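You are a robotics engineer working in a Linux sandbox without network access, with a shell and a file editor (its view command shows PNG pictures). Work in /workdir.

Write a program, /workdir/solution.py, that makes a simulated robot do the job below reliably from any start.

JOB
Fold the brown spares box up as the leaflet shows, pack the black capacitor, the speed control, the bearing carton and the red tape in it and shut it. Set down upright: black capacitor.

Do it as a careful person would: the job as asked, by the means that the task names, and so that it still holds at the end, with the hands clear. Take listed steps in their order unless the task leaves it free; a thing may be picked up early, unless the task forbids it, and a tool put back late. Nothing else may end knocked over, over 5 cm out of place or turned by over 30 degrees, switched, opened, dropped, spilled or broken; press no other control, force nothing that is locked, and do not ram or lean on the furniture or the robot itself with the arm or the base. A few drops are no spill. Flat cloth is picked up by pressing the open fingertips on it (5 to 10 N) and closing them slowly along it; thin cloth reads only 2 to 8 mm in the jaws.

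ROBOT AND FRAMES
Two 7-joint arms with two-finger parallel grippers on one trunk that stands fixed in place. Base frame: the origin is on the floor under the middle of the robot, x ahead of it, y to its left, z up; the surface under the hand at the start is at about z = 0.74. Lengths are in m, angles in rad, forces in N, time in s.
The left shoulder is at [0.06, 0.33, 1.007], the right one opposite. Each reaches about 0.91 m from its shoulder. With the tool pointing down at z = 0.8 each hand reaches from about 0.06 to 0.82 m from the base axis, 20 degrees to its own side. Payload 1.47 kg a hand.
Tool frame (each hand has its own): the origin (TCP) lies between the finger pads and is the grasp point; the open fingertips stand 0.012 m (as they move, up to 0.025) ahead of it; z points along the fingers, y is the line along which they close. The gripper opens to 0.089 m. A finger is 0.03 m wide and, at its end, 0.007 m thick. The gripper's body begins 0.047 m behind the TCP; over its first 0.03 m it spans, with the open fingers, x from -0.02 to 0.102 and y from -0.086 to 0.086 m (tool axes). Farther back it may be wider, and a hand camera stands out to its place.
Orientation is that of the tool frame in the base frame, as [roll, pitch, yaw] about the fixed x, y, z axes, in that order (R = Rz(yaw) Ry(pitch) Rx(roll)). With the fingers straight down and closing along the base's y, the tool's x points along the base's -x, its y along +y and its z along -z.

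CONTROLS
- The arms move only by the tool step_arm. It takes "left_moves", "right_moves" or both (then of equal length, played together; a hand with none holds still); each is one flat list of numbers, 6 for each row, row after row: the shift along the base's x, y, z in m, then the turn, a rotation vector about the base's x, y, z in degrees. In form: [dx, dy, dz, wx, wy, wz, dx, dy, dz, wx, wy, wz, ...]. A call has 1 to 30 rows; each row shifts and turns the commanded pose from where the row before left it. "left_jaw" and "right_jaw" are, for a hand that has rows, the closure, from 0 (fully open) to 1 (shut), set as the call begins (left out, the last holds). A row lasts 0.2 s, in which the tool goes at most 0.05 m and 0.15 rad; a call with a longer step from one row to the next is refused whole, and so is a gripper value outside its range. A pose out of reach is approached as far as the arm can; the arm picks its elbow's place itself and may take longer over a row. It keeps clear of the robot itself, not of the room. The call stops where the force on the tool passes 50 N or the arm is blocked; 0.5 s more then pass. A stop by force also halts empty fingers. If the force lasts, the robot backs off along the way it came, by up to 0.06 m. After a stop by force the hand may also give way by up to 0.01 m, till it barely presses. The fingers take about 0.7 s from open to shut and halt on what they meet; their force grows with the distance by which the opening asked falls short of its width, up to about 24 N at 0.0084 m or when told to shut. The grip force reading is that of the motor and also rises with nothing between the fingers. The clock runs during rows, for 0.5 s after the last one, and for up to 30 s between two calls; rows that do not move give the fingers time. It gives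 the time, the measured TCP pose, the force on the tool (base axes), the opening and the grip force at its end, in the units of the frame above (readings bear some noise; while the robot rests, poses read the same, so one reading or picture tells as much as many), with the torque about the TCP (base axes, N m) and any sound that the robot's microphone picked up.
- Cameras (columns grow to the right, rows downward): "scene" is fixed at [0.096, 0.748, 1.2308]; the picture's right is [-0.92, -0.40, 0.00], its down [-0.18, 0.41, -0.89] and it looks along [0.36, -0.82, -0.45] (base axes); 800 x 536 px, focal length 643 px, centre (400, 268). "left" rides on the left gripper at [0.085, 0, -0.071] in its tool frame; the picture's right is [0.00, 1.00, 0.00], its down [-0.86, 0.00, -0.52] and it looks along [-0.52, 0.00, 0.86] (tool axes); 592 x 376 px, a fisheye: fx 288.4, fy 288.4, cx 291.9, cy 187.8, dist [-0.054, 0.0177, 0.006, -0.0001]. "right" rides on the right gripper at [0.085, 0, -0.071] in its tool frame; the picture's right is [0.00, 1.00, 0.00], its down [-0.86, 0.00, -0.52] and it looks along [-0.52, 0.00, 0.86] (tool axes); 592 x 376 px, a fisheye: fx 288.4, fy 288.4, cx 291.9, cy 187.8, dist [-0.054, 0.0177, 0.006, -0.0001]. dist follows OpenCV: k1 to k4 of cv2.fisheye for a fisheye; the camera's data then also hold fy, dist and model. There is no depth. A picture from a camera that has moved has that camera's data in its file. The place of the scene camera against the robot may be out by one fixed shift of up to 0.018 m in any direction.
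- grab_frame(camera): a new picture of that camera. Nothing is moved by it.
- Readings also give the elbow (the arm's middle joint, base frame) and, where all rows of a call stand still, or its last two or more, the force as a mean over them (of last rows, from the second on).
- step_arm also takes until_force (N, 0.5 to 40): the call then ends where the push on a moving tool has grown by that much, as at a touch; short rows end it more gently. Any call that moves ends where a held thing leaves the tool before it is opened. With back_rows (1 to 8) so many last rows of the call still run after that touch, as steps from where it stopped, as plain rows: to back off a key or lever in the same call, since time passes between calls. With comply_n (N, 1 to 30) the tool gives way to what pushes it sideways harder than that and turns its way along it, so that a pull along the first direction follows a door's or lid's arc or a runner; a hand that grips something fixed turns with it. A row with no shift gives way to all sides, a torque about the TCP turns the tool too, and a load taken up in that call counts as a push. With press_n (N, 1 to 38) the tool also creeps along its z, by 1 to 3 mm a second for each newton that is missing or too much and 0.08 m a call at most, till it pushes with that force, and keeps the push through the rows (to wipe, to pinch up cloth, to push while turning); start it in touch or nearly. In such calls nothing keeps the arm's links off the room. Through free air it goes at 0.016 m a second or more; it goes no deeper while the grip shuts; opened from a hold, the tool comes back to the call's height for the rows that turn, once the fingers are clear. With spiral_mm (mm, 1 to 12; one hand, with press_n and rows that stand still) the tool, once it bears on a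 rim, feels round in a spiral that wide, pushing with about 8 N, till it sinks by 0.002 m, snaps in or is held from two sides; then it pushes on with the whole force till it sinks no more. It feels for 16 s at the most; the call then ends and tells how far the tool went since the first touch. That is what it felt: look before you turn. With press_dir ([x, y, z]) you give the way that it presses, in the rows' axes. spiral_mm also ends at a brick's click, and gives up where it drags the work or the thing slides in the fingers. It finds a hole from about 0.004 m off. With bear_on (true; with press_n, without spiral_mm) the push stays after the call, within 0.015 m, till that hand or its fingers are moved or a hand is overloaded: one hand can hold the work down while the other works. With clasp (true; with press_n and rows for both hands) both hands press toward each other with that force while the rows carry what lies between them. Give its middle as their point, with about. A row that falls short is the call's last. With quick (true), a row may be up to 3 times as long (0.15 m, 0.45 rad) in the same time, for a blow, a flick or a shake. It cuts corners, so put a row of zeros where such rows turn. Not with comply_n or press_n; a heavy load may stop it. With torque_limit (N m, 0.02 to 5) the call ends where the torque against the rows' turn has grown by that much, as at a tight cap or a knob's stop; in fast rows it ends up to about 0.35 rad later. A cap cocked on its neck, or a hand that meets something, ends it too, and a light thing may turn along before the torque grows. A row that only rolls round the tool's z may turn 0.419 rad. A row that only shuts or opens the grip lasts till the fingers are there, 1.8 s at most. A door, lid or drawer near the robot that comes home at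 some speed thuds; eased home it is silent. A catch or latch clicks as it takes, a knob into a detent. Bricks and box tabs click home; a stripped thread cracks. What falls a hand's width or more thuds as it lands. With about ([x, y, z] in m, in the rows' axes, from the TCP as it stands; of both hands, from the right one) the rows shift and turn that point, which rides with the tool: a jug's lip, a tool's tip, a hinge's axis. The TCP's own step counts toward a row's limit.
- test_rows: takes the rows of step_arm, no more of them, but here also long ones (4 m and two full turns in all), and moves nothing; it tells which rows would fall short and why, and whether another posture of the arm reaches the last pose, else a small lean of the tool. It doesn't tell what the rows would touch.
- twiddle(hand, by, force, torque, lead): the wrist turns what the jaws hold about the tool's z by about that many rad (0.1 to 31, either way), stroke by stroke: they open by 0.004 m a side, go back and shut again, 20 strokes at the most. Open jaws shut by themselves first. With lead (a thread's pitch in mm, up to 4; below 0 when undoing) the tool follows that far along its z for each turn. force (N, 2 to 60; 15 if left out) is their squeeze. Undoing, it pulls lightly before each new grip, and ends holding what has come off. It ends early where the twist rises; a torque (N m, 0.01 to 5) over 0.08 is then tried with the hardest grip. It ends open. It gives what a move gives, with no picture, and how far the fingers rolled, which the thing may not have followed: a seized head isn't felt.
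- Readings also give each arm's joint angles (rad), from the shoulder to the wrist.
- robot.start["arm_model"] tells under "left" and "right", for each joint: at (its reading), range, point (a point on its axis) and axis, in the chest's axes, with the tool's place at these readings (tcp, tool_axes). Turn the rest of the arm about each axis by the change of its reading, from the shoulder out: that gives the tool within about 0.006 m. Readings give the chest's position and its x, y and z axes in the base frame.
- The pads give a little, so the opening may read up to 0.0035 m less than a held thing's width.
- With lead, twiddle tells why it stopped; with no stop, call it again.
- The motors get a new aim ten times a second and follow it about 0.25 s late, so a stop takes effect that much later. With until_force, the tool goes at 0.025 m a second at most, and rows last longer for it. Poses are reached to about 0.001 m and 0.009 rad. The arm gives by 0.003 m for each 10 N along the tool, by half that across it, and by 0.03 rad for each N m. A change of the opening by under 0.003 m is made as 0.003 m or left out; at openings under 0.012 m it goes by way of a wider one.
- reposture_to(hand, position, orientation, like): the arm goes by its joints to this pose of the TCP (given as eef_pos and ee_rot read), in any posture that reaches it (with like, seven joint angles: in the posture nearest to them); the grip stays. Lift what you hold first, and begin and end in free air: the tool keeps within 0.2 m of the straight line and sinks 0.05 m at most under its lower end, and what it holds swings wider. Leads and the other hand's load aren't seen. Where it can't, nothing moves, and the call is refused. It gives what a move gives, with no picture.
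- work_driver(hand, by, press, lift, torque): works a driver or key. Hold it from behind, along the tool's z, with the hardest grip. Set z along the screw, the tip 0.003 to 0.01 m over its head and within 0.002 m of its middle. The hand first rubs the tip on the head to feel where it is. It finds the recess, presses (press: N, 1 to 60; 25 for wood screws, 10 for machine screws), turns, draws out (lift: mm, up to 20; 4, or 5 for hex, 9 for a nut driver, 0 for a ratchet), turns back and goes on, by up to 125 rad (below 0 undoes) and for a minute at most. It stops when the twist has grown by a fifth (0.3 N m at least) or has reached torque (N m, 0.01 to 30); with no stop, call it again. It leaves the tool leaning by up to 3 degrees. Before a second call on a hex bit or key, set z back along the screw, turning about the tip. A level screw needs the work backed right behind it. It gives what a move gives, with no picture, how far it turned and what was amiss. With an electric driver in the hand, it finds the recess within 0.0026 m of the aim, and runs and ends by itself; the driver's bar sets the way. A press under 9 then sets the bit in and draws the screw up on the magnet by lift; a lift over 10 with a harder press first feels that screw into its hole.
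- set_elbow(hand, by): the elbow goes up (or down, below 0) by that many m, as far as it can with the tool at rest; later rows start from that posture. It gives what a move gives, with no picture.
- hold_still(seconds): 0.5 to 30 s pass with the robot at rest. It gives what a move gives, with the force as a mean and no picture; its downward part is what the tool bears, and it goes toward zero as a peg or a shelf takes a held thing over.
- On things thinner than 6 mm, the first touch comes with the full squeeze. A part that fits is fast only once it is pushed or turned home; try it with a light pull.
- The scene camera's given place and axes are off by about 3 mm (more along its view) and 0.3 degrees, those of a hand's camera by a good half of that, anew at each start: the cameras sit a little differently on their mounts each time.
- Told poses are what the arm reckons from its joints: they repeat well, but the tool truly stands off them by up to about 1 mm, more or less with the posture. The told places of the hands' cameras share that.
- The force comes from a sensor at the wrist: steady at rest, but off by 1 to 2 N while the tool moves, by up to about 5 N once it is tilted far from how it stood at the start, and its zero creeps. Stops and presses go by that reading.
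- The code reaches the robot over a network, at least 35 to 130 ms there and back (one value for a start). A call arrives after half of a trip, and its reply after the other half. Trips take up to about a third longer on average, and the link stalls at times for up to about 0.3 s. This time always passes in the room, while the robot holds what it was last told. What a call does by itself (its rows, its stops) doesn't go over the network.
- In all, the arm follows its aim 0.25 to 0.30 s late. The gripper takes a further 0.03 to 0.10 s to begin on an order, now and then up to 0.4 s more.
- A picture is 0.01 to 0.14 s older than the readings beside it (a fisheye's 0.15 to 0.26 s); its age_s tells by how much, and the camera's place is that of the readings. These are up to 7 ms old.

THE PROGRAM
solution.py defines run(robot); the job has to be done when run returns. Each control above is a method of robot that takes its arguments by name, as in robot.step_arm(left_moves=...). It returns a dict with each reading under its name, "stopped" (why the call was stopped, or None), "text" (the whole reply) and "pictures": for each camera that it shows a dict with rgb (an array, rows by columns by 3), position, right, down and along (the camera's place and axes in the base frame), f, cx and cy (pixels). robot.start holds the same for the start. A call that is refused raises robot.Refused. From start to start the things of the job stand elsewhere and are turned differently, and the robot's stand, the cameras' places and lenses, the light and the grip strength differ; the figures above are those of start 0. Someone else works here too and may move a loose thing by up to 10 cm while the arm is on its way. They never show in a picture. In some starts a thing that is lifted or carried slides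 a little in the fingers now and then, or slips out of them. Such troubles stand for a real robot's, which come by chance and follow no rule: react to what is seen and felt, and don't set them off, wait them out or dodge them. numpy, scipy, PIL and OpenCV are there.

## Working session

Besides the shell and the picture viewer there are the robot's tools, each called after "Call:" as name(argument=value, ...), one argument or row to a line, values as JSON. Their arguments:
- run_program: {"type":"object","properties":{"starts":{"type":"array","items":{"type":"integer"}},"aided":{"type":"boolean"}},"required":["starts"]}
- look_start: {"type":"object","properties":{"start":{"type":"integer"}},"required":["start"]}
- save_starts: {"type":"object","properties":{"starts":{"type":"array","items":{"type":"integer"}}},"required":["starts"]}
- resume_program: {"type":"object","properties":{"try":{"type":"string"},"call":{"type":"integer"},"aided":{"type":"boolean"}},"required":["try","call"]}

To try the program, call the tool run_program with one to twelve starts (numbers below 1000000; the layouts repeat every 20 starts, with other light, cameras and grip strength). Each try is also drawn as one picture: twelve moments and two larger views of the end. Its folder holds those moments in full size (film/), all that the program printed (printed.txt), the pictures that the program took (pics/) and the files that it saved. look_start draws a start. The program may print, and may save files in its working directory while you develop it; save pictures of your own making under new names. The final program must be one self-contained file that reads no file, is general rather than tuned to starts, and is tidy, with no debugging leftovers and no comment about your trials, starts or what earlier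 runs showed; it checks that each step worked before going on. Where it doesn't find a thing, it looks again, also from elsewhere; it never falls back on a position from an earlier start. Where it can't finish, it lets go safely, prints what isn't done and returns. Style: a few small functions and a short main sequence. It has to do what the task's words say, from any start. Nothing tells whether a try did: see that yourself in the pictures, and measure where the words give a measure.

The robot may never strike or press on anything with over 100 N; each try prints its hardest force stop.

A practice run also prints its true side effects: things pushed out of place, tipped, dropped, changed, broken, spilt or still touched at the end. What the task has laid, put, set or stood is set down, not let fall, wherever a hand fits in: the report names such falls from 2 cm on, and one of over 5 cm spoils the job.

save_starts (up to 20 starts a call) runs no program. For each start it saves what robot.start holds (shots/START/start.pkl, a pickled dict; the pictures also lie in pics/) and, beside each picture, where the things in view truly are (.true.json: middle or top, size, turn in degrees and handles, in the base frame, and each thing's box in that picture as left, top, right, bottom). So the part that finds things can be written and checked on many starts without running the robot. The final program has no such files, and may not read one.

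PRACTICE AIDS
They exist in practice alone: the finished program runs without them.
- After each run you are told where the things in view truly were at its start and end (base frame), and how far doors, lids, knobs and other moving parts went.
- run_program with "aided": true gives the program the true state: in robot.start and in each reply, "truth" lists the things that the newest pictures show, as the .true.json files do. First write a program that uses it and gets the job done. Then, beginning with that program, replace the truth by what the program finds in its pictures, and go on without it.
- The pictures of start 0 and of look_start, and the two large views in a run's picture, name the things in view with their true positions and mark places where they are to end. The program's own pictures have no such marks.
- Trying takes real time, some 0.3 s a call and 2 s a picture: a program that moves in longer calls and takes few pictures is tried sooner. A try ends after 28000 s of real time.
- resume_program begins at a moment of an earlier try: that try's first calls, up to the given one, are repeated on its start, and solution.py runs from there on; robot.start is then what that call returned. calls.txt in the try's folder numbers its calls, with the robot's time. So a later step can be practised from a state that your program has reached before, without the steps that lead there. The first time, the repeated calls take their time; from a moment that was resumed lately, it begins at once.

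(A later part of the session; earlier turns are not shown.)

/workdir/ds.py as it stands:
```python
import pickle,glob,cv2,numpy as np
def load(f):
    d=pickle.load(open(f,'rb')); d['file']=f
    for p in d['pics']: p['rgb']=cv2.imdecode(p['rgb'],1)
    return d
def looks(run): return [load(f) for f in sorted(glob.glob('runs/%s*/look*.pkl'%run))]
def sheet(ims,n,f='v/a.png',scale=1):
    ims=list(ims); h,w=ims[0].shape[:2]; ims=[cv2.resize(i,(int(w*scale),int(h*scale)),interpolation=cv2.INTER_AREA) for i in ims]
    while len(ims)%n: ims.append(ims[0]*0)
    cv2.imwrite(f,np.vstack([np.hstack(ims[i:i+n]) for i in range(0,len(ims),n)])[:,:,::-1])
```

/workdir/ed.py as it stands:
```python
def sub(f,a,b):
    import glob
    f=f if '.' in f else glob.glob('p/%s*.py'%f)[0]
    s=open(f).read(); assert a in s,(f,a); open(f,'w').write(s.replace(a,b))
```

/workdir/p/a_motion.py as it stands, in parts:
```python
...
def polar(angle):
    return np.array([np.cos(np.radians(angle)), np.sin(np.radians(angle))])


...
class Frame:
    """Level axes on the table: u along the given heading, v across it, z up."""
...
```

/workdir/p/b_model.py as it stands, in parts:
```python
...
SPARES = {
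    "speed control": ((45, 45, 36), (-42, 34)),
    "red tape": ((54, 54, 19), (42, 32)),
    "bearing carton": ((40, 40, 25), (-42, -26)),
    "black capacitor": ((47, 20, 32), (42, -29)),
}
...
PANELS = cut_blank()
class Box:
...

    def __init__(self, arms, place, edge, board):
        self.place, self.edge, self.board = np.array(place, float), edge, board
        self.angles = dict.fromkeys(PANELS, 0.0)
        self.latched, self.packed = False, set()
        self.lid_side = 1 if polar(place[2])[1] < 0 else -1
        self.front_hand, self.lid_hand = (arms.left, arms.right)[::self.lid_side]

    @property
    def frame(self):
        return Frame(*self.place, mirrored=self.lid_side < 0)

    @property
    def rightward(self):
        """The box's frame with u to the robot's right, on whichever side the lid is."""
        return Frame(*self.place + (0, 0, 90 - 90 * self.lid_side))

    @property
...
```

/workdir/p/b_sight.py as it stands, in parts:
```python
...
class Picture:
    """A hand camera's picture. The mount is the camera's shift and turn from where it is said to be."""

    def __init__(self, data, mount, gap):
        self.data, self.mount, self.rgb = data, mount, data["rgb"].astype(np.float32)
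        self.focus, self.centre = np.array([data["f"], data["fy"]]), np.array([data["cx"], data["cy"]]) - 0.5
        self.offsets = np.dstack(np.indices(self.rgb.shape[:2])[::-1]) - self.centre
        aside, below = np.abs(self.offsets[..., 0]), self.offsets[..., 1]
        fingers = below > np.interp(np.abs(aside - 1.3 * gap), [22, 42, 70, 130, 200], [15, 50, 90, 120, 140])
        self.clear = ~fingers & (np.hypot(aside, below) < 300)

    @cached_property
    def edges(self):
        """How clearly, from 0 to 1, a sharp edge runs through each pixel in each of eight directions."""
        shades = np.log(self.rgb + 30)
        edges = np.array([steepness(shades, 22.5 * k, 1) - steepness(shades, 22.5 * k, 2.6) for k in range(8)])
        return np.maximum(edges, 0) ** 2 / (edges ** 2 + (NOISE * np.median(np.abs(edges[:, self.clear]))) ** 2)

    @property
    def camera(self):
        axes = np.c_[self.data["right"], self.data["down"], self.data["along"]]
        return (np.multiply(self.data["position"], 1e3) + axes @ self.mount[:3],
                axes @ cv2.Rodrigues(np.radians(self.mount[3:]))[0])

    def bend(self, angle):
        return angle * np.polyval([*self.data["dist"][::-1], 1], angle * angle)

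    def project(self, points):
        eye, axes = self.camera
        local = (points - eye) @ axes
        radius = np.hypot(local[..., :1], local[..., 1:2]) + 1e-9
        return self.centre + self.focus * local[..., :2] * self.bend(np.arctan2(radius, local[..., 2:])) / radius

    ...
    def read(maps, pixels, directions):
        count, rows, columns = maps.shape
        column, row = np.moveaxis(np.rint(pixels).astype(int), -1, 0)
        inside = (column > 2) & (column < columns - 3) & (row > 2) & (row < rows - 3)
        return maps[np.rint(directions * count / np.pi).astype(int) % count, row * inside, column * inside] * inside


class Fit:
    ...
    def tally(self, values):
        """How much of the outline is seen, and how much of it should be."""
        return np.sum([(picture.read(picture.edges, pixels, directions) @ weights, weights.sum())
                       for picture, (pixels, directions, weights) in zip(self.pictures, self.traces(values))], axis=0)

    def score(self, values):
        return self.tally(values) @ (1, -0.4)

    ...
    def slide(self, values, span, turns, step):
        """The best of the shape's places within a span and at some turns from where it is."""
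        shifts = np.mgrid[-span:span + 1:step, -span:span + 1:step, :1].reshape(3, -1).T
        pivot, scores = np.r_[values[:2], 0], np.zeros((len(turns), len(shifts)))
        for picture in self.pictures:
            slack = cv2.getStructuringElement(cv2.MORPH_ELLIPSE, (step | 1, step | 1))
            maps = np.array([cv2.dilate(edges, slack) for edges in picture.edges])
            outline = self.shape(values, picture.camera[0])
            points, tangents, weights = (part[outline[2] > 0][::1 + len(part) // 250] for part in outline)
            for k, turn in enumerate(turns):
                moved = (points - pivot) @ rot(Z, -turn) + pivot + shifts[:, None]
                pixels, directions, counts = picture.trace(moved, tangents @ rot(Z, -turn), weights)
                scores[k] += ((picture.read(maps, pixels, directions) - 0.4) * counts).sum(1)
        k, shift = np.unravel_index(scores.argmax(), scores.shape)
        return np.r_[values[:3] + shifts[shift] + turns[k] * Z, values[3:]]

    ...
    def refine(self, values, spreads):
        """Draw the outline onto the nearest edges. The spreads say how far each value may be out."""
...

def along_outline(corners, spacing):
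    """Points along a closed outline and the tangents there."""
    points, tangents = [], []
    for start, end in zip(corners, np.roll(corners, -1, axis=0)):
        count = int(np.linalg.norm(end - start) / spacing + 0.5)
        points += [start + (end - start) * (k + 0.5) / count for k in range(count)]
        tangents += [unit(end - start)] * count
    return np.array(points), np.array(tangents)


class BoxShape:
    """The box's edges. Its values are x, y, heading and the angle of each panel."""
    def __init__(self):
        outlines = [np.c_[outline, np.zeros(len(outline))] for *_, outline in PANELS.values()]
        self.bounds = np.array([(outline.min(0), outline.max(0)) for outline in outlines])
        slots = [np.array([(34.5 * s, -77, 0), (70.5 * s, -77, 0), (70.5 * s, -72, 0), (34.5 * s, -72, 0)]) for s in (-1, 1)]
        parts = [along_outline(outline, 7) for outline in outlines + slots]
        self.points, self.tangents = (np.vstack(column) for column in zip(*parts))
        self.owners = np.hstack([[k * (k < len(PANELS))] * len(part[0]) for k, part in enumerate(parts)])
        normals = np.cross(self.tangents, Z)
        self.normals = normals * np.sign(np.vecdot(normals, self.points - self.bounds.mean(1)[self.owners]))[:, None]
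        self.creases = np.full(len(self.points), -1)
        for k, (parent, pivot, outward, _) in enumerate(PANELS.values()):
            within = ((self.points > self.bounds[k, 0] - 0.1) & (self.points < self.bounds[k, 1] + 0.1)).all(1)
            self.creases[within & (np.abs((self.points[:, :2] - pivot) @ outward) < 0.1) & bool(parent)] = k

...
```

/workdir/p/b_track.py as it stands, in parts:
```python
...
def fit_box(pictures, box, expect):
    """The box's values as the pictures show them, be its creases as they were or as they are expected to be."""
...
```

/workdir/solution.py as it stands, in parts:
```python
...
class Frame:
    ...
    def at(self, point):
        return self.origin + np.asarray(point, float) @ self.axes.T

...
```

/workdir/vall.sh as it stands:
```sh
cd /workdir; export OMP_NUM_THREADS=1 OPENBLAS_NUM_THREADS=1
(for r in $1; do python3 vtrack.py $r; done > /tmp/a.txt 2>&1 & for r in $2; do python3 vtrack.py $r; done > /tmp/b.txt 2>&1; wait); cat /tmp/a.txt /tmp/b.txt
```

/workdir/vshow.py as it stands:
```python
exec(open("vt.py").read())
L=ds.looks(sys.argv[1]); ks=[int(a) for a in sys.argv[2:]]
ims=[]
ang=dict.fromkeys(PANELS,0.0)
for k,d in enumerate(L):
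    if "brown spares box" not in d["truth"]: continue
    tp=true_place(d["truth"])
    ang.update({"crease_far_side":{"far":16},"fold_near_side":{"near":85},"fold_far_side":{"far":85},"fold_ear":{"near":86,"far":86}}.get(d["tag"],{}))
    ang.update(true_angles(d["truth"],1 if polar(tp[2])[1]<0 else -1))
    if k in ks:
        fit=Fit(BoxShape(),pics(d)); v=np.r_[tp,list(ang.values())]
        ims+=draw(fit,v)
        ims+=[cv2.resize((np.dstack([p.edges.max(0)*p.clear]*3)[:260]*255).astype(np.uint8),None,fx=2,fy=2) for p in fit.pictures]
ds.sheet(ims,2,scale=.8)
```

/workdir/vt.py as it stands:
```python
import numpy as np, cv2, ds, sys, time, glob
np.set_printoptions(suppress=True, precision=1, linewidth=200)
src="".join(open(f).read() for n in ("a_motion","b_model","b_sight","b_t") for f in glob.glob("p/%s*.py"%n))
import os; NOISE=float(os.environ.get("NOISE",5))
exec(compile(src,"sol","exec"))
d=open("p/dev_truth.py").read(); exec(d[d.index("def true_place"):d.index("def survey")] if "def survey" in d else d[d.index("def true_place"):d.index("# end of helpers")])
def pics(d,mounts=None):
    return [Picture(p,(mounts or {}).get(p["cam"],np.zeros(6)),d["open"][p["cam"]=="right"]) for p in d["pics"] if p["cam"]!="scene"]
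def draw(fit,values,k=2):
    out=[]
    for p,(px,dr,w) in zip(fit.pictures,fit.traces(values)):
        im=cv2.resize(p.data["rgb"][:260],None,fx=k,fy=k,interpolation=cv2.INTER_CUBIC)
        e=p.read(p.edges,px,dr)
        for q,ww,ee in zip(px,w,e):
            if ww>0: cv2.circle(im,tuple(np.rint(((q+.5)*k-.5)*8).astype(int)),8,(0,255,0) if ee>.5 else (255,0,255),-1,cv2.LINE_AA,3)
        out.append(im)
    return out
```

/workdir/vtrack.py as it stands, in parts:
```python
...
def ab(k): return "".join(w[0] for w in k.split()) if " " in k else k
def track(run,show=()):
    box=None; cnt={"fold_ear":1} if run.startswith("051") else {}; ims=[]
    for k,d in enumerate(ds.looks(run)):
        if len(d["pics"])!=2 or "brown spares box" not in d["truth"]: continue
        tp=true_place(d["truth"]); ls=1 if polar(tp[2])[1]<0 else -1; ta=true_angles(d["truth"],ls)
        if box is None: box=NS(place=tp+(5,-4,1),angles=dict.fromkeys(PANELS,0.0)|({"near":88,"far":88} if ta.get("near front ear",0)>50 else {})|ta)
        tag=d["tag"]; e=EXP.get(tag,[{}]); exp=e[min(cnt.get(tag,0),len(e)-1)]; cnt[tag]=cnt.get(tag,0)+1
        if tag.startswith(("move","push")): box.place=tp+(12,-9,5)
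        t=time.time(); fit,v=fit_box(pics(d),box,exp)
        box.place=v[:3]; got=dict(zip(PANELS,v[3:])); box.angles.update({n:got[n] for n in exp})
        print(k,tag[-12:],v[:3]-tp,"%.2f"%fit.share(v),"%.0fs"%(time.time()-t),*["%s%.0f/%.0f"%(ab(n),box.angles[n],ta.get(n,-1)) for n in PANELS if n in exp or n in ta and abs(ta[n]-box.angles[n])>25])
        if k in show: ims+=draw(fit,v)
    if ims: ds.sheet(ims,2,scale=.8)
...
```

View /workdir/v/a.png

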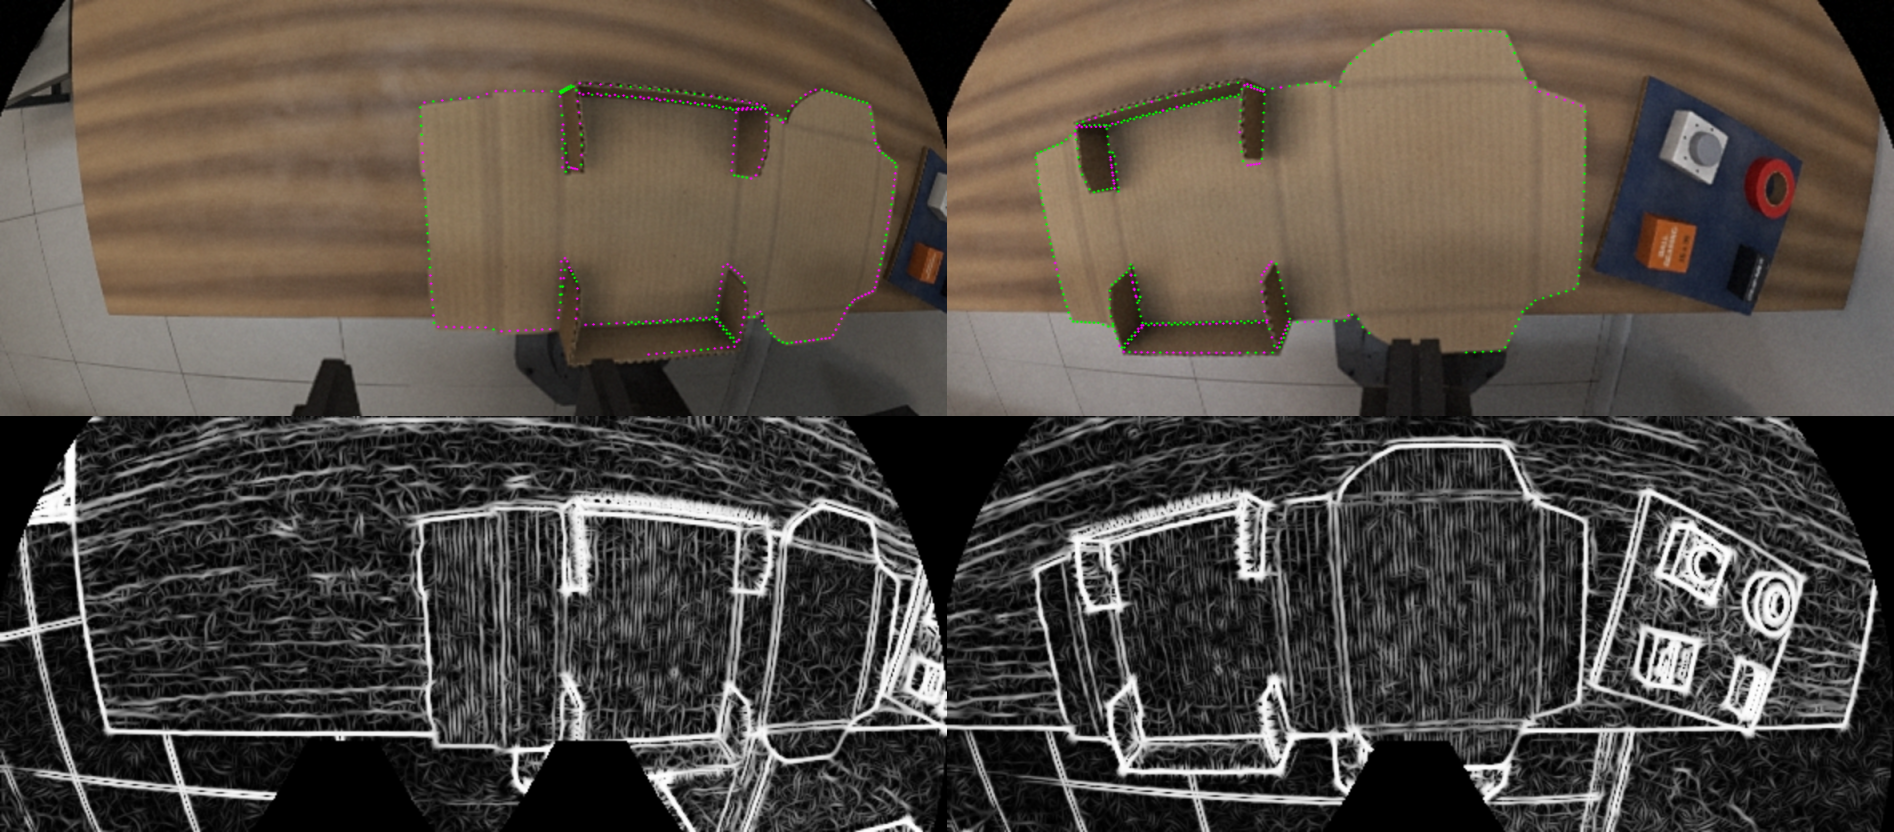

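```bash
cd /workdir && python3 - <<'EOF'
from ed import sub
sub('b_sight','''    @property
    def camera(self):''','''    @cached_property
    def near_edges(self):
        return self.spread(3)

    def spread(self, pixels):
        return np.array([cv2.dilate(edges, np.ones((pixels | 1, pixels | 1))) for edges in self.edges])

    @property
    def camera(self):''')
sub('b_sight','picture.read(picture.edges, pixels, directions) @ weights','picture.read(picture.near_edges, pixels, directions) @ weights')
sub('b_sight','''            slack = cv2.getStructuringElement(cv2.MORPH_ELLIPSE, (step | 1, step | 1))
            maps = np.array([cv2.dilate(edges, slack) for edges in picture.edges])
            outline = self.shape(values, picture.camera[0])
''','''            maps, outline = picture.spread(step - 1), self.shape(values, picture.camera[0])
''')
sub('b_sight','''def along_outline(''','''class MountFit(Fit):
    """Also fits how the two cameras sit on their mounts, as twelve more values."""

    def __init__(self, shape, pictures, mounts):
        super().__init__(shape, pictures)
        self.mounts = mounts

    def traces(self, values):
        self.mounts[0][:], self.mounts[1][:] = values[-12:].reshape(2, 6)
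        return super().traces(values[:-12])


def along_outline(''')
sub('vtrack.py','''fit,v=fit_box(pics(d),box,exp)''','''fit,v=fit_box(pics(d,M),box,exp)
        if tag=="first" and CAL:
            mf=MountFit(BoxShape(),pics(d,M),list(M.values())); w=mf.refine(np.r_[v,np.zeros(12)],np.r_[4,4,2,np.zeros(15),[1.5,1.5,2.5,.15,.15,.15]*2]); mf.traces(w); print(w[-12:]*([1,1,1,10,10,10]*2))
        for n in exp:
            if abs(box.angles[n]-np.mean(exp[n]))>12:
                w=v.copy(); w[3+list(PANELS).index(n)]=box.angles[n]; print("   %s margin %.0f"%(ab(n),fit.score(v)-fit.score(w)),end="")''')
sub('vtrack.py','box=None;','box=None; M={"left":np.zeros(6),"right":np.zeros(6)}; CAL=os.environ.get("CAL");')
EOF
CAL=1 NOISE=7 sh vall.sh 052_start12 051_start4 | grep -v " pack"
```

```text
[ 0.  -0.8  1.   0.7  0.7 -0.4  0.   0.6  0.3 -0.5 -0.3  0.1]
1 first [-1.2  0.3  0.4] 0.90 4s
2 push_to_edge [-0.5  0.8  0.2] 0.88 2s
   far margin 83 ase_far_side [-0.7  0.2  0.2] 0.90 4s far19/-1
   near margin 774 ld_near_side [-0.2 -0.1  0. ] 0.91 4s near81/-1
5 o_work_place [-0.2 -0.6  0.2] 0.91 2s
   far margin 746 old_far_side [-1.1 -0.6  0.3] 0.90 4s far87/-1
   nfe margin 197 fold_ear [-1.1 -0.5  0.3] 0.90 4s nfe95/94
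   ffe margin 198 fold_ear [-1.1 -0.5 -0. ] 0.88 4s ffe95/94
   nbe margin 169 fold_ear [-1.1 -0.8  0.3] 0.88 4s nbe93/95
   fbe margin 1510 fold_ear [-0.8 -0.9  0.2] 0.87 4s fbe95/96
   front margin 5511 crease_front [-0.8 -1.3  0.3] 0.85 4s front39/39
   front margin 47   top margin 49   inner margin 6312 roll_front [ 0.3 -0.9 -0.1] 0.86 5s front90/89 top90/84 inner86/95
   back margin 9813 raise_back [ 0.5 -0.1  0.2] 0.86 4s back32/31
   nw margin 2214 fold_wing [ 0.1 -0.5 -0. ] 0.84 3s nw34/35
   fw margin 2415 fold_wing [-0.6  0.   0.3] 0.83 4s fw43/36
   back margin 127   flap margin 4416 fold_flap [ 0.7 -0.5  0.2] 0.85 4s back4/-1 flap100/99
17 raise_back [ 0.  -0.3 -0.2] 0.85 4s back11/-1
   back margin 101   lid margin 8530 crease_lid [ 0.6 -0.3  0.1] 0.83 4s back56/47 lid13/25
31 ve_to_middle [-0.6 -0.4  0.2] 0.81 2s
   back margin 111   lid margin 112   nw margin 26   fw margin 3432 tuck_wings [ 1.6 -4.2 -0.2] 0.82 5s back88/84 lid64/70 nw70/87 fw94/87
   lid margin 10933 ess_lid_shut [-0.2 -3.3 -0.1] 0.90 4s back94/90 lid88/92
[-0.6  0.8  0.3 -0.7 -0.   0.1  0.6 -0.8 -0.7  0.4  0.   0.5]
1 first [-1.  -1.2 -0.2] 0.89 4s
   ffe margin 02 fold_ear [-1.4 -1.5  0. ] 0.88 3s ffe-0/95
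   nbe margin 213 fold_ear [-1.5 -0.9  0.2] 0.86 4s nbe92/94 ffe-0/95
   fbe margin 164 fold_ear [-0.6 -1.7  0.1] 0.85 4s ffe-0/95 fbe93/94
   front margin 745 crease_front [-1.6 -0.7 -0. ] 0.85 4s front41/39 ffe-0/95
   front margin 65   top margin 75   inner margin 626 roll_front [-0.5 -0.7  0.4] 0.83 5s front89/90 top92/81 inner95/98 ffe-0/90
7 ve_to_middle [-1.5 -0.8 -0.1] 0.83 2s ffe-0/90
   back margin 958 raise_back [-2.  -0.3 -0.4] 0.77 4s back33/32
   nw margin 79 fold_wing [-1.6 -0.5 -0.3] 0.78 4s nw35/36
   fw margin 1510 fold_wing [-2.1  0.4 -0.2] 0.78 4s fw36/36
   back margin 106   flap margin 3211 fold_flap [-2.3 -0.4  0. ] 0.80 5s back6/5 flap103/99
12 raise_back [-2.1  0.6 -0.2] 0.81 4s back12/11
   back margin 113   lid margin 7625 crease_lid [-1.6 -0.3 -0.3] 0.82 4s back47/46 lid24/25
   back margin 165   lid margin 120   nw margin 16   fw margin 5126 tuck_wings [-0.8 -0.3 -0.2] 0.82 5s back84/84 lid59/59 nw51/86 fw91/87
   lid margin 13027 ess_lid_shut [-0.5 -0.8  0.2] 0.83 4s back90/91 lid89/92
```

```bash
cd /workdir && NOISE=7 python3 vshow.py 051_start4 2; head -5 runs/051_start4/printed.txt
```

```text
J [-0.2 -0.1 -0.   2.   0.   1.  -0.2] [ 0.5  0.4  0.2  1.5 -0.2  1.2  0.8]
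207 first 546,270,91 nfe94
edge 340 work [450. 273.]
239 fold_ear 544,267,91 ffe95
270 fold_ear 543,265,90 nbe94
```

View /workdir/v/a.png

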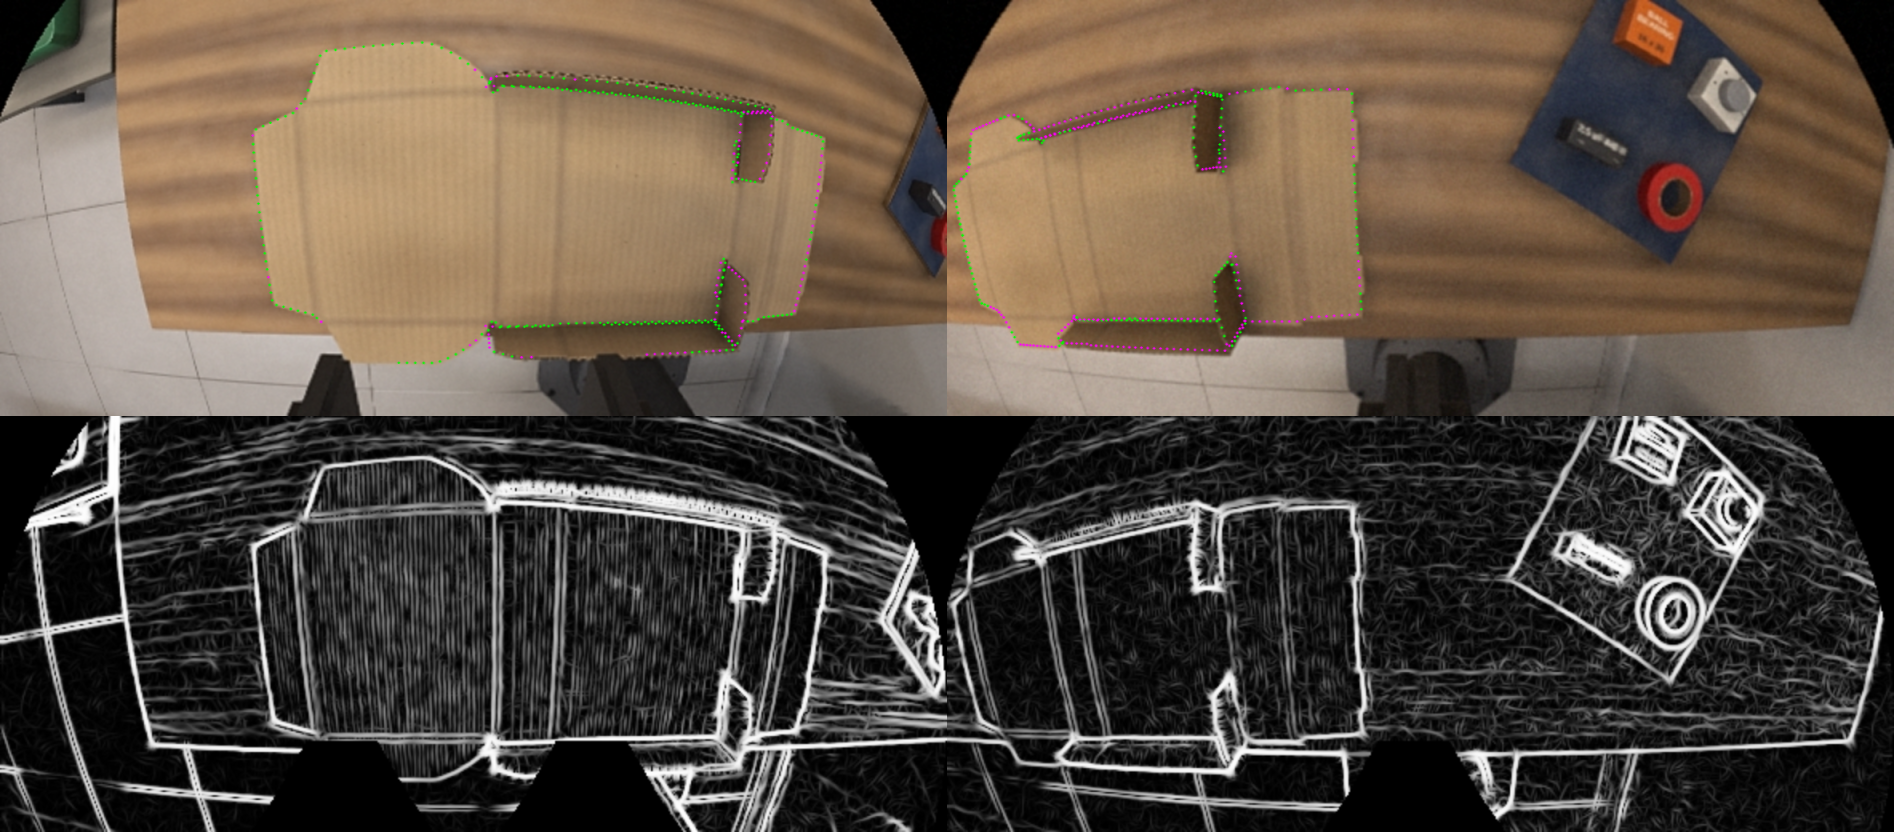

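```bash
cd /workdir && python3 - <<'EOF'
from ed import sub
sub('b_sight','''        """How much of the outline is seen, and how much of it should be."""
        return np.sum([(picture.read(picture.near_edges, pixels, directions) @ weights, weights.sum())
                       for picture, (pixels, directions, weights) in zip(self.pictures, self.traces(values))], axis=0)

    def score(self, values):
        return self.tally(values) @ (1, -0.4)
''','''        """How much of the outline is seen, and how much should be. Lines that fall together count once."""
        total = np.zeros(2)
        for picture, trace in zip(self.pictures, self.traces(values)):
            pixels, directions, weights = (part[trace[2] > 0] for part in trace)
            spots, runs = pixels @ (1, 1j), np.exp(1j * directions)
            apart = (spots - spots[:, None]) / runs[:, None]
            together = (np.abs(apart.imag) < 3) * (np.abs((runs / runs[:, None]).imag) < 0.5) * np.maximum(1 - np.abs(apart.real) / 6, 0)
            weights = weights / np.maximum(together @ weights, 1)
            total += picture.read(picture.near_edges, pixels, directions) @ weights, weights.sum()
        return total

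    def score(self, values):
        return self.tally(values) @ (1, -0.5)
''')
EOF
CAL=1 NOISE=7 sh vall.sh 052_start12 051_start4 | grep -v " pack" | grep margin
```

```text
   far margin 63 ase_far_side [-0.8  0.2  0.2] 0.89 4s far17/-1
   near margin 604 ld_near_side [-0.2 -0.1  0. ] 0.90 4s near81/-1
   far margin 656 old_far_side [-1.1 -0.6  0.3] 0.90 4s far87/-1
   nfe margin 177 fold_ear [-1.1 -0.5  0.3] 0.89 5s nfe95/94
   ffe margin 148 fold_ear [-1.1 -0.5 -0. ] 0.87 4s ffe95/94
   nbe margin 169 fold_ear [-1.1 -0.8  0.3] 0.88 4s nbe93/95
   fbe margin 1610 fold_ear [-0.8 -0.9  0.2] 0.87 5s fbe95/96
   front margin 3911 crease_front [-0.8 -1.3  0.3] 0.86 5s front39/39
   front margin 43   top margin 46   inner margin 4312 roll_front [ 0.3 -0.8 -0.1] 0.85 8s front91/89 top87/84 inner89/95
   back margin 8313 raise_back [ 0.5 -0.1  0.2] 0.84 5s back32/31
   nw margin 1814 fold_wing [ 0.1 -0.5 -0. ] 0.83 5s nw32/35
   fw margin 1915 fold_wing [-0.6 -0.1  0.3] 0.81 6s fw43/36
   back margin 100   flap margin 3116 fold_flap [ 0.7 -0.6  0.2] 0.84 8s back5/-1 flap100/99
   back margin 112   lid margin 9230 crease_lid [ 0.5 -0.3  0.1] 0.81 7s back50/47 lid20/25
   back margin 107   lid margin 108   nw margin 18   fw margin 2032 tuck_wings [ 1.5 -4.1 -0.2] 0.77 11s back88/84 lid64/70 nw70/87 fw94/87
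   lid margin 5533 ess_lid_shut [-0.2 -3.1 -0.1] 0.86 7s back94/90 lid88/92
   ffe margin 42 fold_ear [-1.5 -1.5  0. ] 0.86 5s ffe99/95
   nbe margin 193 fold_ear [-1.6 -0.9  0.2] 0.87 4s nbe92/94
   fbe margin 164 fold_ear [-0.7 -1.8  0.1] 0.86 5s fbe93/94
   front margin 525 crease_front [-1.6 -0.9 -0. ] 0.86 5s front41/39
   front margin 65   top margin 47   inner margin 376 roll_front [-0.6 -1.   0.4] 0.86 9s front91/90 top78/81 inner99/98
   back margin 758 raise_back [-1.7 -0.6 -0.3] 0.82 5s back33/32
   nw margin 59 fold_wing [-1.5 -0.6 -0.2] 0.80 5s nw35/36
   fw margin 1210 fold_wing [-1.7  0.1 -0.1] 0.81 5s fw36/36
   back margin 84   flap margin 2511 fold_flap [-2.  -0.8  0.1] 0.83 7s back6/5 flap102/99
   back margin 101   lid margin 6925 crease_lid [-1.6 -0.6 -0.3] 0.84 8s back46/46 lid25/25
   back margin 142   lid margin 107   nw margin 7   fw margin 2926 tuck_wings [-0.9 -0.3 -0.3] 0.86 11s back84/84 lid59/59 nw127/86 fw91/87
   lid margin 7427 ess_lid_shut [-0.6 -1.3  0.2] 0.83 7s back89/91 lid91/92
```

```bash
cd /workdir && python3 - <<'EOF'
import ds,pickle,numpy as np
np.set_printoptions(suppress=True,precision=2)
ims=[]
for s in range(20):
    p=pickle.load(open(f'shots/{s}/start.pkl','rb'))['pictures']['scene']
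    ims.append(p['rgb'])
    if s<3: print({k:v for k,v in p.items() if k!='rgb'})
    else: print(np.array(p['position']),round(p['f']),end=';')
ds.sheet(ims,5,scale=.48)
EOF
```

```text
{'position': array([0.1 , 0.75, 1.23]), 'right': array([-0.92, -0.4 ,  0.  ]), 'down': array([-0.18,  0.41, -0.89]), 'along': array([ 0.36, -0.82, -0.45]), 'f': 642.6, 'cx': 400.0, 'cy': 268.0, 'age_s': 0.045}
{'position': array([0.17, 0.81, 1.23]), 'right': array([-0.9 , -0.43,  0.  ]), 'down': array([-0.21,  0.45, -0.87]), 'along': array([ 0.37, -0.78, -0.5 ]), 'f': 611.7, 'cx': 400.0, 'cy': 268.0, 'age_s': 0.108}
{'position': array([0.35, 1.12, 1.17]), 'right': array([-0.98, -0.22,  0.  ]), 'down': array([-0.06,  0.26, -0.96]), 'along': array([ 0.21, -0.94, -0.27]), 'f': 736.3, 'cx': 400.0, 'cy': 268.0, 'age_s': 0.091}
[0.44 0.79 1.11] 633;[-0.08  0.75  1.2 ] 736;[0.11 0.78 1.23] 616;[0.08 0.71 1.09] 652;[-0.05  0.8   1.16] 702;[0.09 0.78 1.23] 600;[0.54 0.89 1.12] 645;[0.25 0.91 1.21] 580;[0.03 1.06 1.3 ] 736;[0.11 1.09 1.34] 736;[0.06 0.81 1.22] 725;[0.   0.73 1.22] 616;[0.18 1.32 1.2 ] 736;[0.06 0.83 1.21] 658;[-0.12  0.74  1.1 ] 736;[0.14 1.2  1.25] 736;[0.2  0.78 1.15] 633;
```

View /workdir/v/a.png

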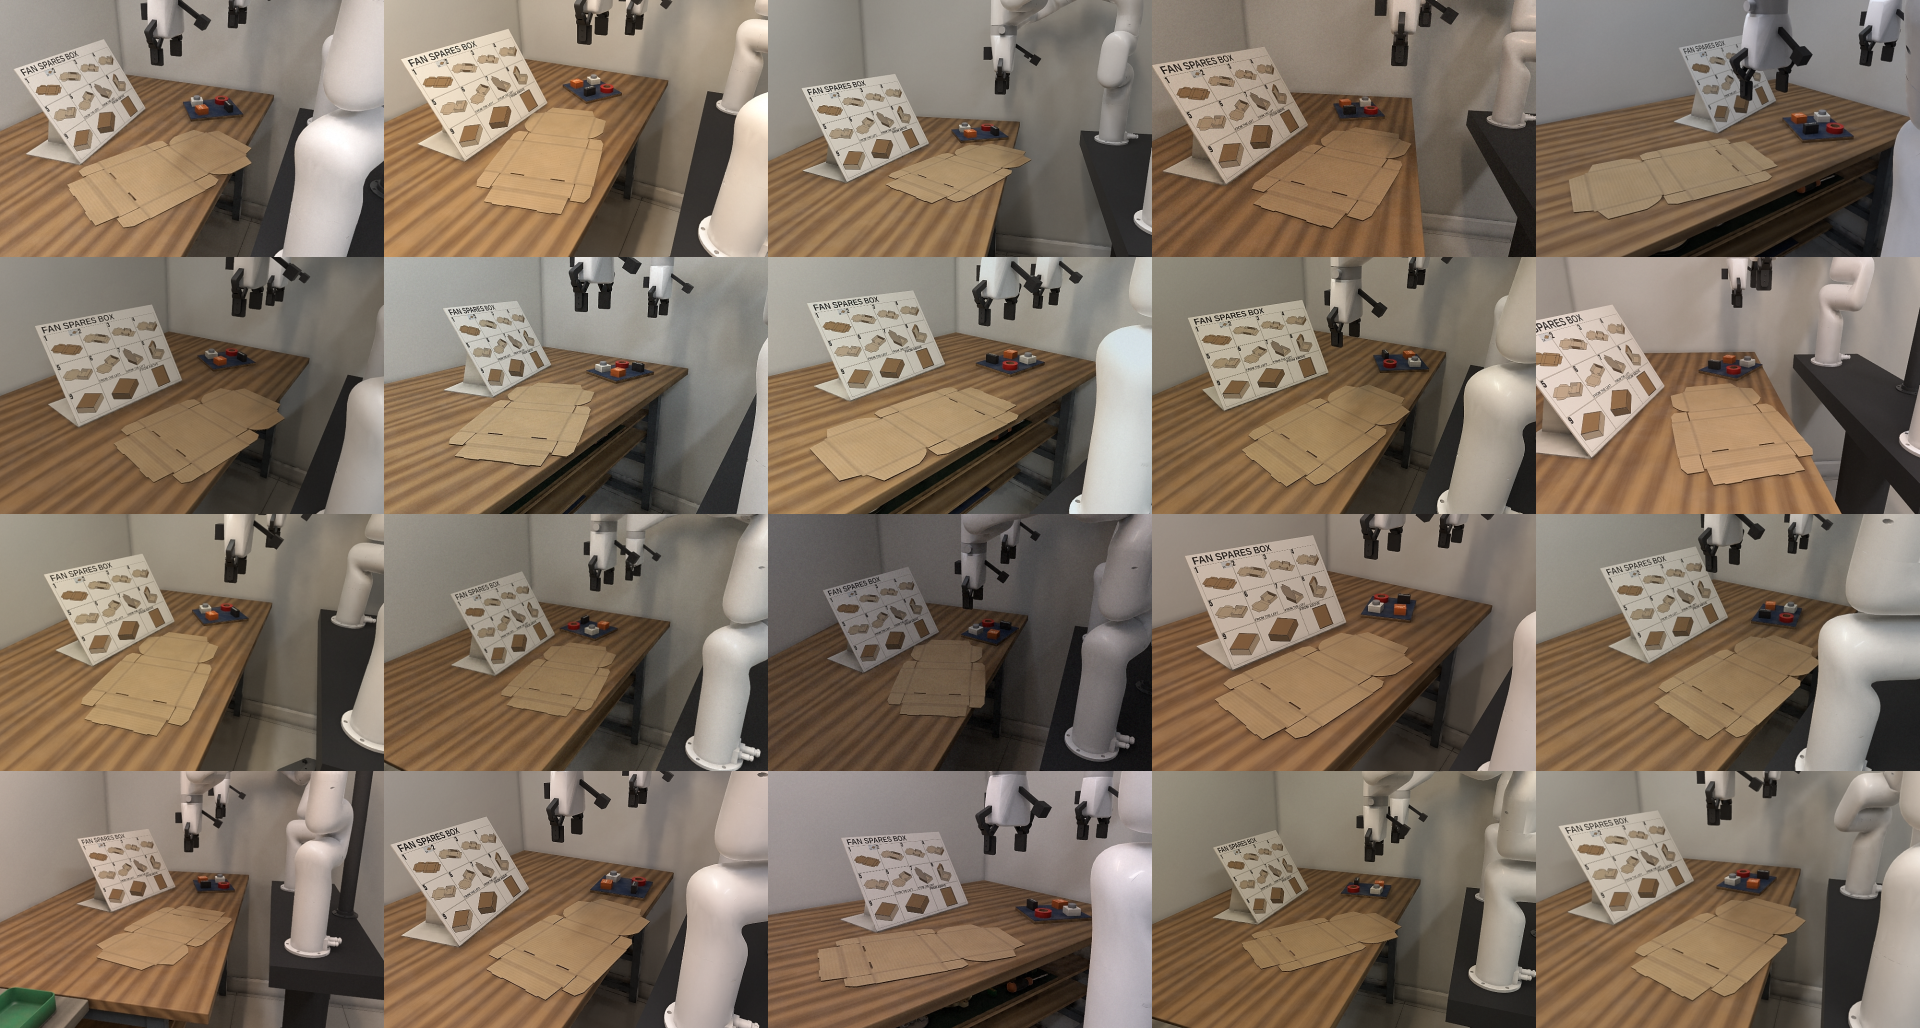

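```bash
cd /workdir
python3 - <<'EOF'
import ds,numpy as np
ims=[]
for r in ('052_start12','051_start4'):
    n=0
    for d in ds.looks(r):
        if d['tag'].startswith('close') or d['tag']=='board' and n in (0,6): ims.append(d['pics'][0]['rgb'][:300,60:532])
        n+=len(d['pics'])==1
ds.sheet(ims,4)
print({k:v for k,v in ds.looks('052_start12')[18]['truth'].items() if 'box' not in k})
EOF
```

```text
{'black capacitor': {'name': 'black capacitor', 'centre': [0.437, -0.291, 0.768], 'size': [0.047, 0.02, 0.032], 'yaw': -8.0, 'tilt': 0, 'foot_top_z': [0.752, 0.784]}, 'speed control': {'name': 'speed control', 'centre': [0.542, -0.207, 0.77], 'size': [0.045, 0.045, 0.036], 'yaw': -19.0, 'tilt': 0, 'foot_top_z': [0.752, 0.788]}, 'bearing carton': {'name': 'bearing carton', 'centre': [0.46, -0.189, 0.764], 'size': [0.04, 0.04, 0.025], 'yaw': -5.0, 'tilt': 0, 'foot_top_z': [0.752, 0.777]}, 'red tape': {'name': 'red tape', 'centre': [0.52, -0.307, 0.761], 'size': [0.054, 0.054, 0.019], 'yaw': -13.0, 'tilt': 0, 'foot_top_z': [0.752, 0.771]}, 'spares board': {'name': 'spares board', 'centre': [0.49, -0.247, 0.746], 'size': [0.17, 0.2, 0.012], 'yaw': -13.0, 'tilt': 0, 'foot_top_z': [0.74, 0.752]}}
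```

View /workdir/v/a.png

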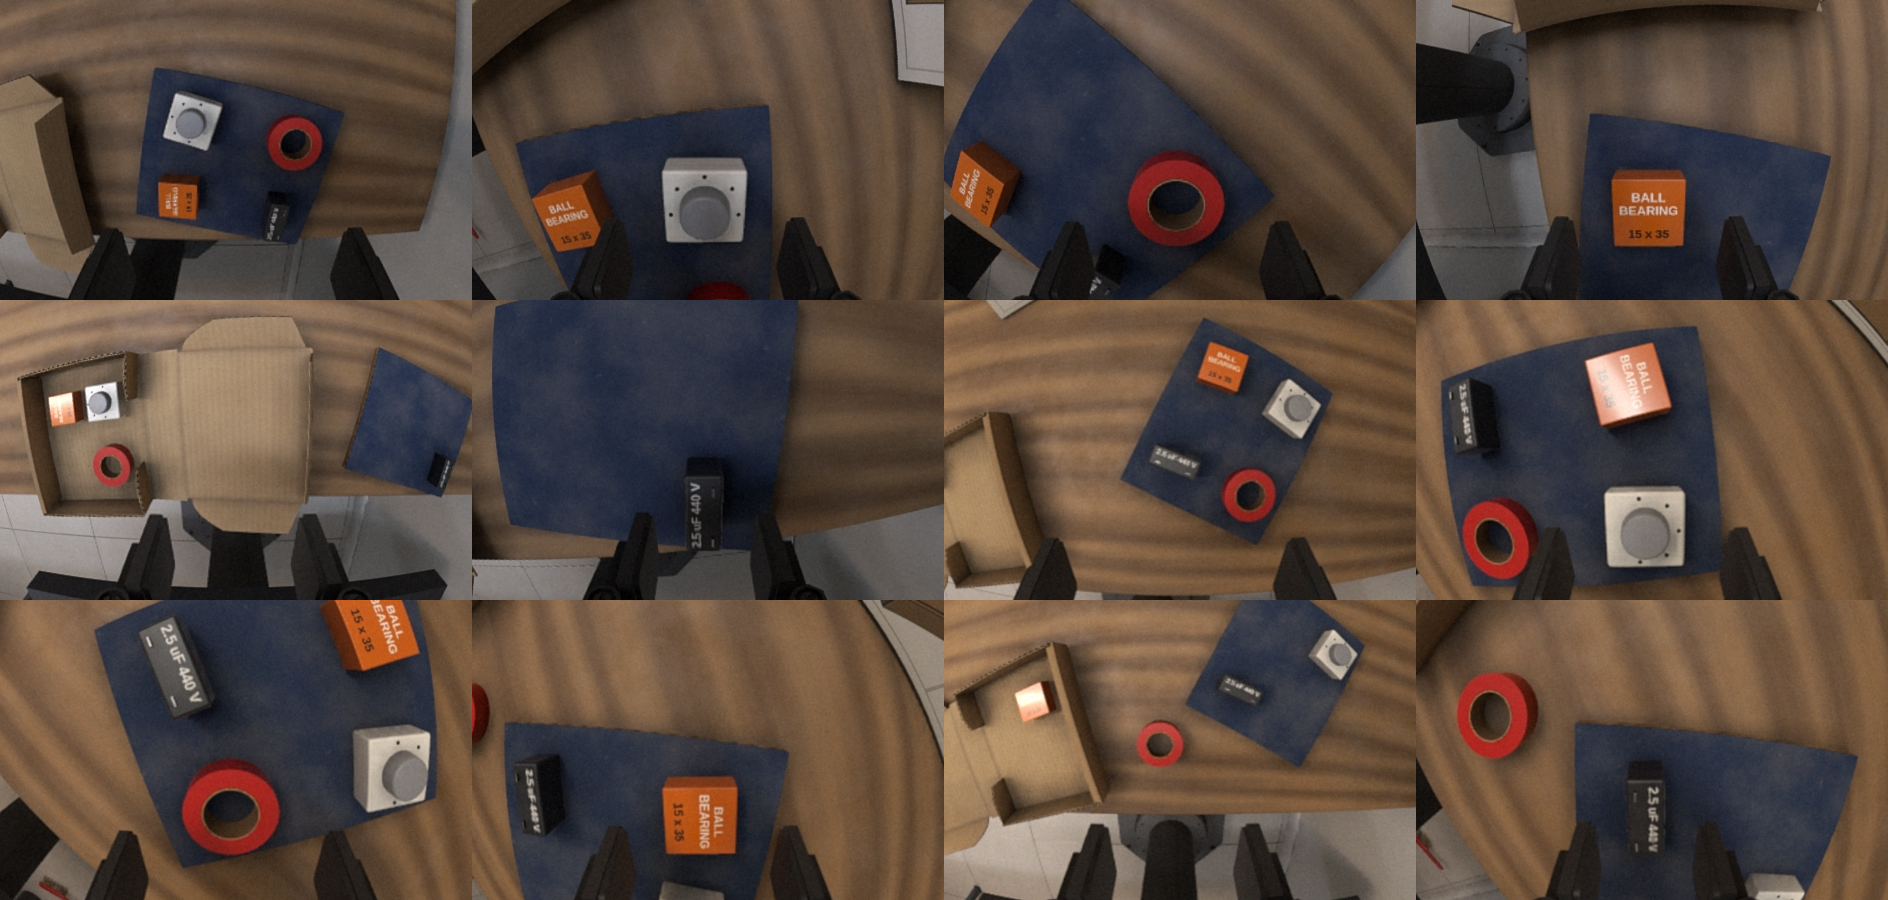

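```bash
cd /workdir && python3 - <<'EOF'
from ed import sub
s=open('p/b_sight.py').read()
a=s.index('        slots = [np.array'); b=s.index('        self.points, self.tangents =')
s=s[:a]+'        parts = [along_outline(outline, 7) for outline in outlines]\n'+s[b:]
s=s.replace('[[k * (k < len(PANELS))] * len(part[0])','[[k] * len(part[0])')
s=s.replace('''        self.focus, self.centre = np.array([data["f"], data["fy"]]), np.array([data["cx"], data["cy"]]) - 0.5
''','''        self.focus, self.centre = np.array([data["f"], data.get("fy", data["f"])]), np.array([data["cx"], data["cy"]]) - 0.5
''')
s=s.replace('''        self.clear = ~fingers & (np.hypot(aside, below) < 300)
''','''        self.clear = (~fingers & (np.hypot(aside, below) < 300)) | ("dist" not in data)
''')
s=s.replace('''        return angle * np.polyval([*self.data["dist"][::-1], 1], angle * angle)
''','''        if "dist" in self.data:
            return angle * np.polyval([*self.data["dist"][::-1], 1], angle * angle)
        return np.tan(np.minimum(angle, 1.5))
''')
s=s.replace("A hand camera's picture","A camera's picture")
s=s.replace('''"""Also fits how the two cameras sit on their mounts, as twelve more values."""''','''"""Also fits how the three cameras sit on their mounts, as six more values for each."""''')
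s=s.replace('''        self.mounts[0][:], self.mounts[1][:] = values[-12:].reshape(2, 6)
        return super().traces(values[:-12])''','''        self.mounts.flat = values[-18:]
        return super().traces(values[:-18])''')
s=s.replace('NOISE','7')
open('p/b_sight.py','w').write(s)
EOF
ls shots/0 shots/0/pics; python3 - <<'EOF'
exec(open("vt.py").read())
import pickle,json
np.set_printoptions(precision=2)
S={}
def add(p,T):
    px=p.rgb[p.clear]+8; f=lambda c:np.stack([np.log(c[...,0]/c[...,1]),np.log(c[...,2]/c[...,1]),np.log(c.max(-1))],-1)
    F=f(px); wood=F[(F[:,0]-F[:,1]>.4)&(F[:,0]<.5)]
    if len(wood)<3000: return
    ref=np.median(wood,0); S.setdefault("ref",[]).append(ref[None]); S.setdefault("wood",[]).append(wood[::50]-ref)
    for n,t in T.items():
        if n in SPARES or n in("spares board","brown spares box"):
            l,w,h=np.array(t["size"])*1e3
            g=[(a*w*.4,b*l*.4) for a in np.linspace(-1,1,7) for b in np.linspace(-1,1,7)]
            if n=="red tape": g=[21*polar(a) for a in range(0,360,10)]
            if n=="spares board": g=[(a*90,b*75) for a,b in ((0,0),(0,1),(1,0),(0,-1),(-1,0))]
            if n=="brown spares box": g=[(a*50,b*50) for a,b in ((0,0),(0,1),(1,0),(0,-1),(-1,0))]
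            z=t["foot_top_z"][1]*1e3-740-(10 if n=="speed control" else 0)
            q=p.project(Frame(*np.array(t["centre"][:2])*1e3,t["yaw"]).at([(*a,z) for a in g]))
            ok=p.read(p.clear[None],q,0)>0
            if ok.mean()>.9:
                q=np.rint(q[ok]).astype(int); S.setdefault(n,[]).append(np.median(f(p.rgb[q[:,1],q[:,0]]+8)-ref,0)[None])
for s in range(20):
    st=pickle.load(open(f'shots/{s}/start.pkl','rb'))
    for c,d in st['pictures'].items():
        T=json.load(open(glob.glob(f'shots/{s}/pics/*{c}*.true.json')[0]))
        T=T if isinstance(T,list) else T.get("things") or list(T.values())[0]
        add(Picture(d,np.zeros(6),89),{t["name"]:t for t in T})
for r in ('052_start12','051_start4','052_start6','052_start0','052_start15','046_start14'):
    for d in ds.looks(r):
        if d['tag'] in('survey','first','board') or d['tag'].startswith('close'):
            for p in pics(d): add(p,{k:v for k,v in d['truth'].items() if 'box' not in k})
for n,v in S.items():
    v=np.vstack(v); print(n,len(v),*np.percentile(v,[1,10,50,90,99],axis=0).T)
EOF
```

```text
shots/0:
pics
start.pkl

shots/0/pics:
000_left.json
000_left.png
000_left.true.json
000_right.json
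000_right.png
000_right.true.json
000_scene.json
000_scene.png
000_scene.true.json
ref 100 [0.19 0.21 0.24 0.27 0.29] [-0.37 -0.35 -0.3  -0.24 -0.23] [4.52 4.76 4.95 5.16 5.3 ]
wood 198959 [-0.07 -0.05  0.    0.04  0.07] [-0.1  -0.04  0.    0.04  0.08] [-0.91 -0.33  0.    0.2   0.37]
brown spares box 56 [-0.07 -0.07 -0.05 -0.04 -0.02] [-0.01 -0.    0.01  0.03  0.04] [0.11 0.12 0.22 0.41 0.44]
black capacitor 81 [-0.24 -0.22 -0.19 -0.14 -0.06] [0.12 0.25 0.27 0.3  0.34] [-1.66 -1.49 -0.8  -0.54 -0.28]
speed control 75 [-0.22 -0.22 -0.2  -0.18 -0.16] [0.21 0.23 0.24 0.26 0.28] [-0.42 -0.25  0.05  0.27  0.47]
bearing carton 82 [-0.16  0.25  0.38  0.45  0.47] [-0.64 -0.46 -0.33 -0.08  0.28] [-0.54 -0.17  0.21  0.47  0.67]
red tape 82 [0.36 0.58 0.87 1.03 1.2 ] [0.1  0.12 0.17 0.23 0.33] [-0.74 -0.4   0.05  0.33  0.39]
spares board 54 [-0.39 -0.36 -0.3  -0.04  0.09] [-0.03  0.22  0.49  0.54  0.56] [-0.97 -0.88 -0.7  -0.47 -0.39]
```

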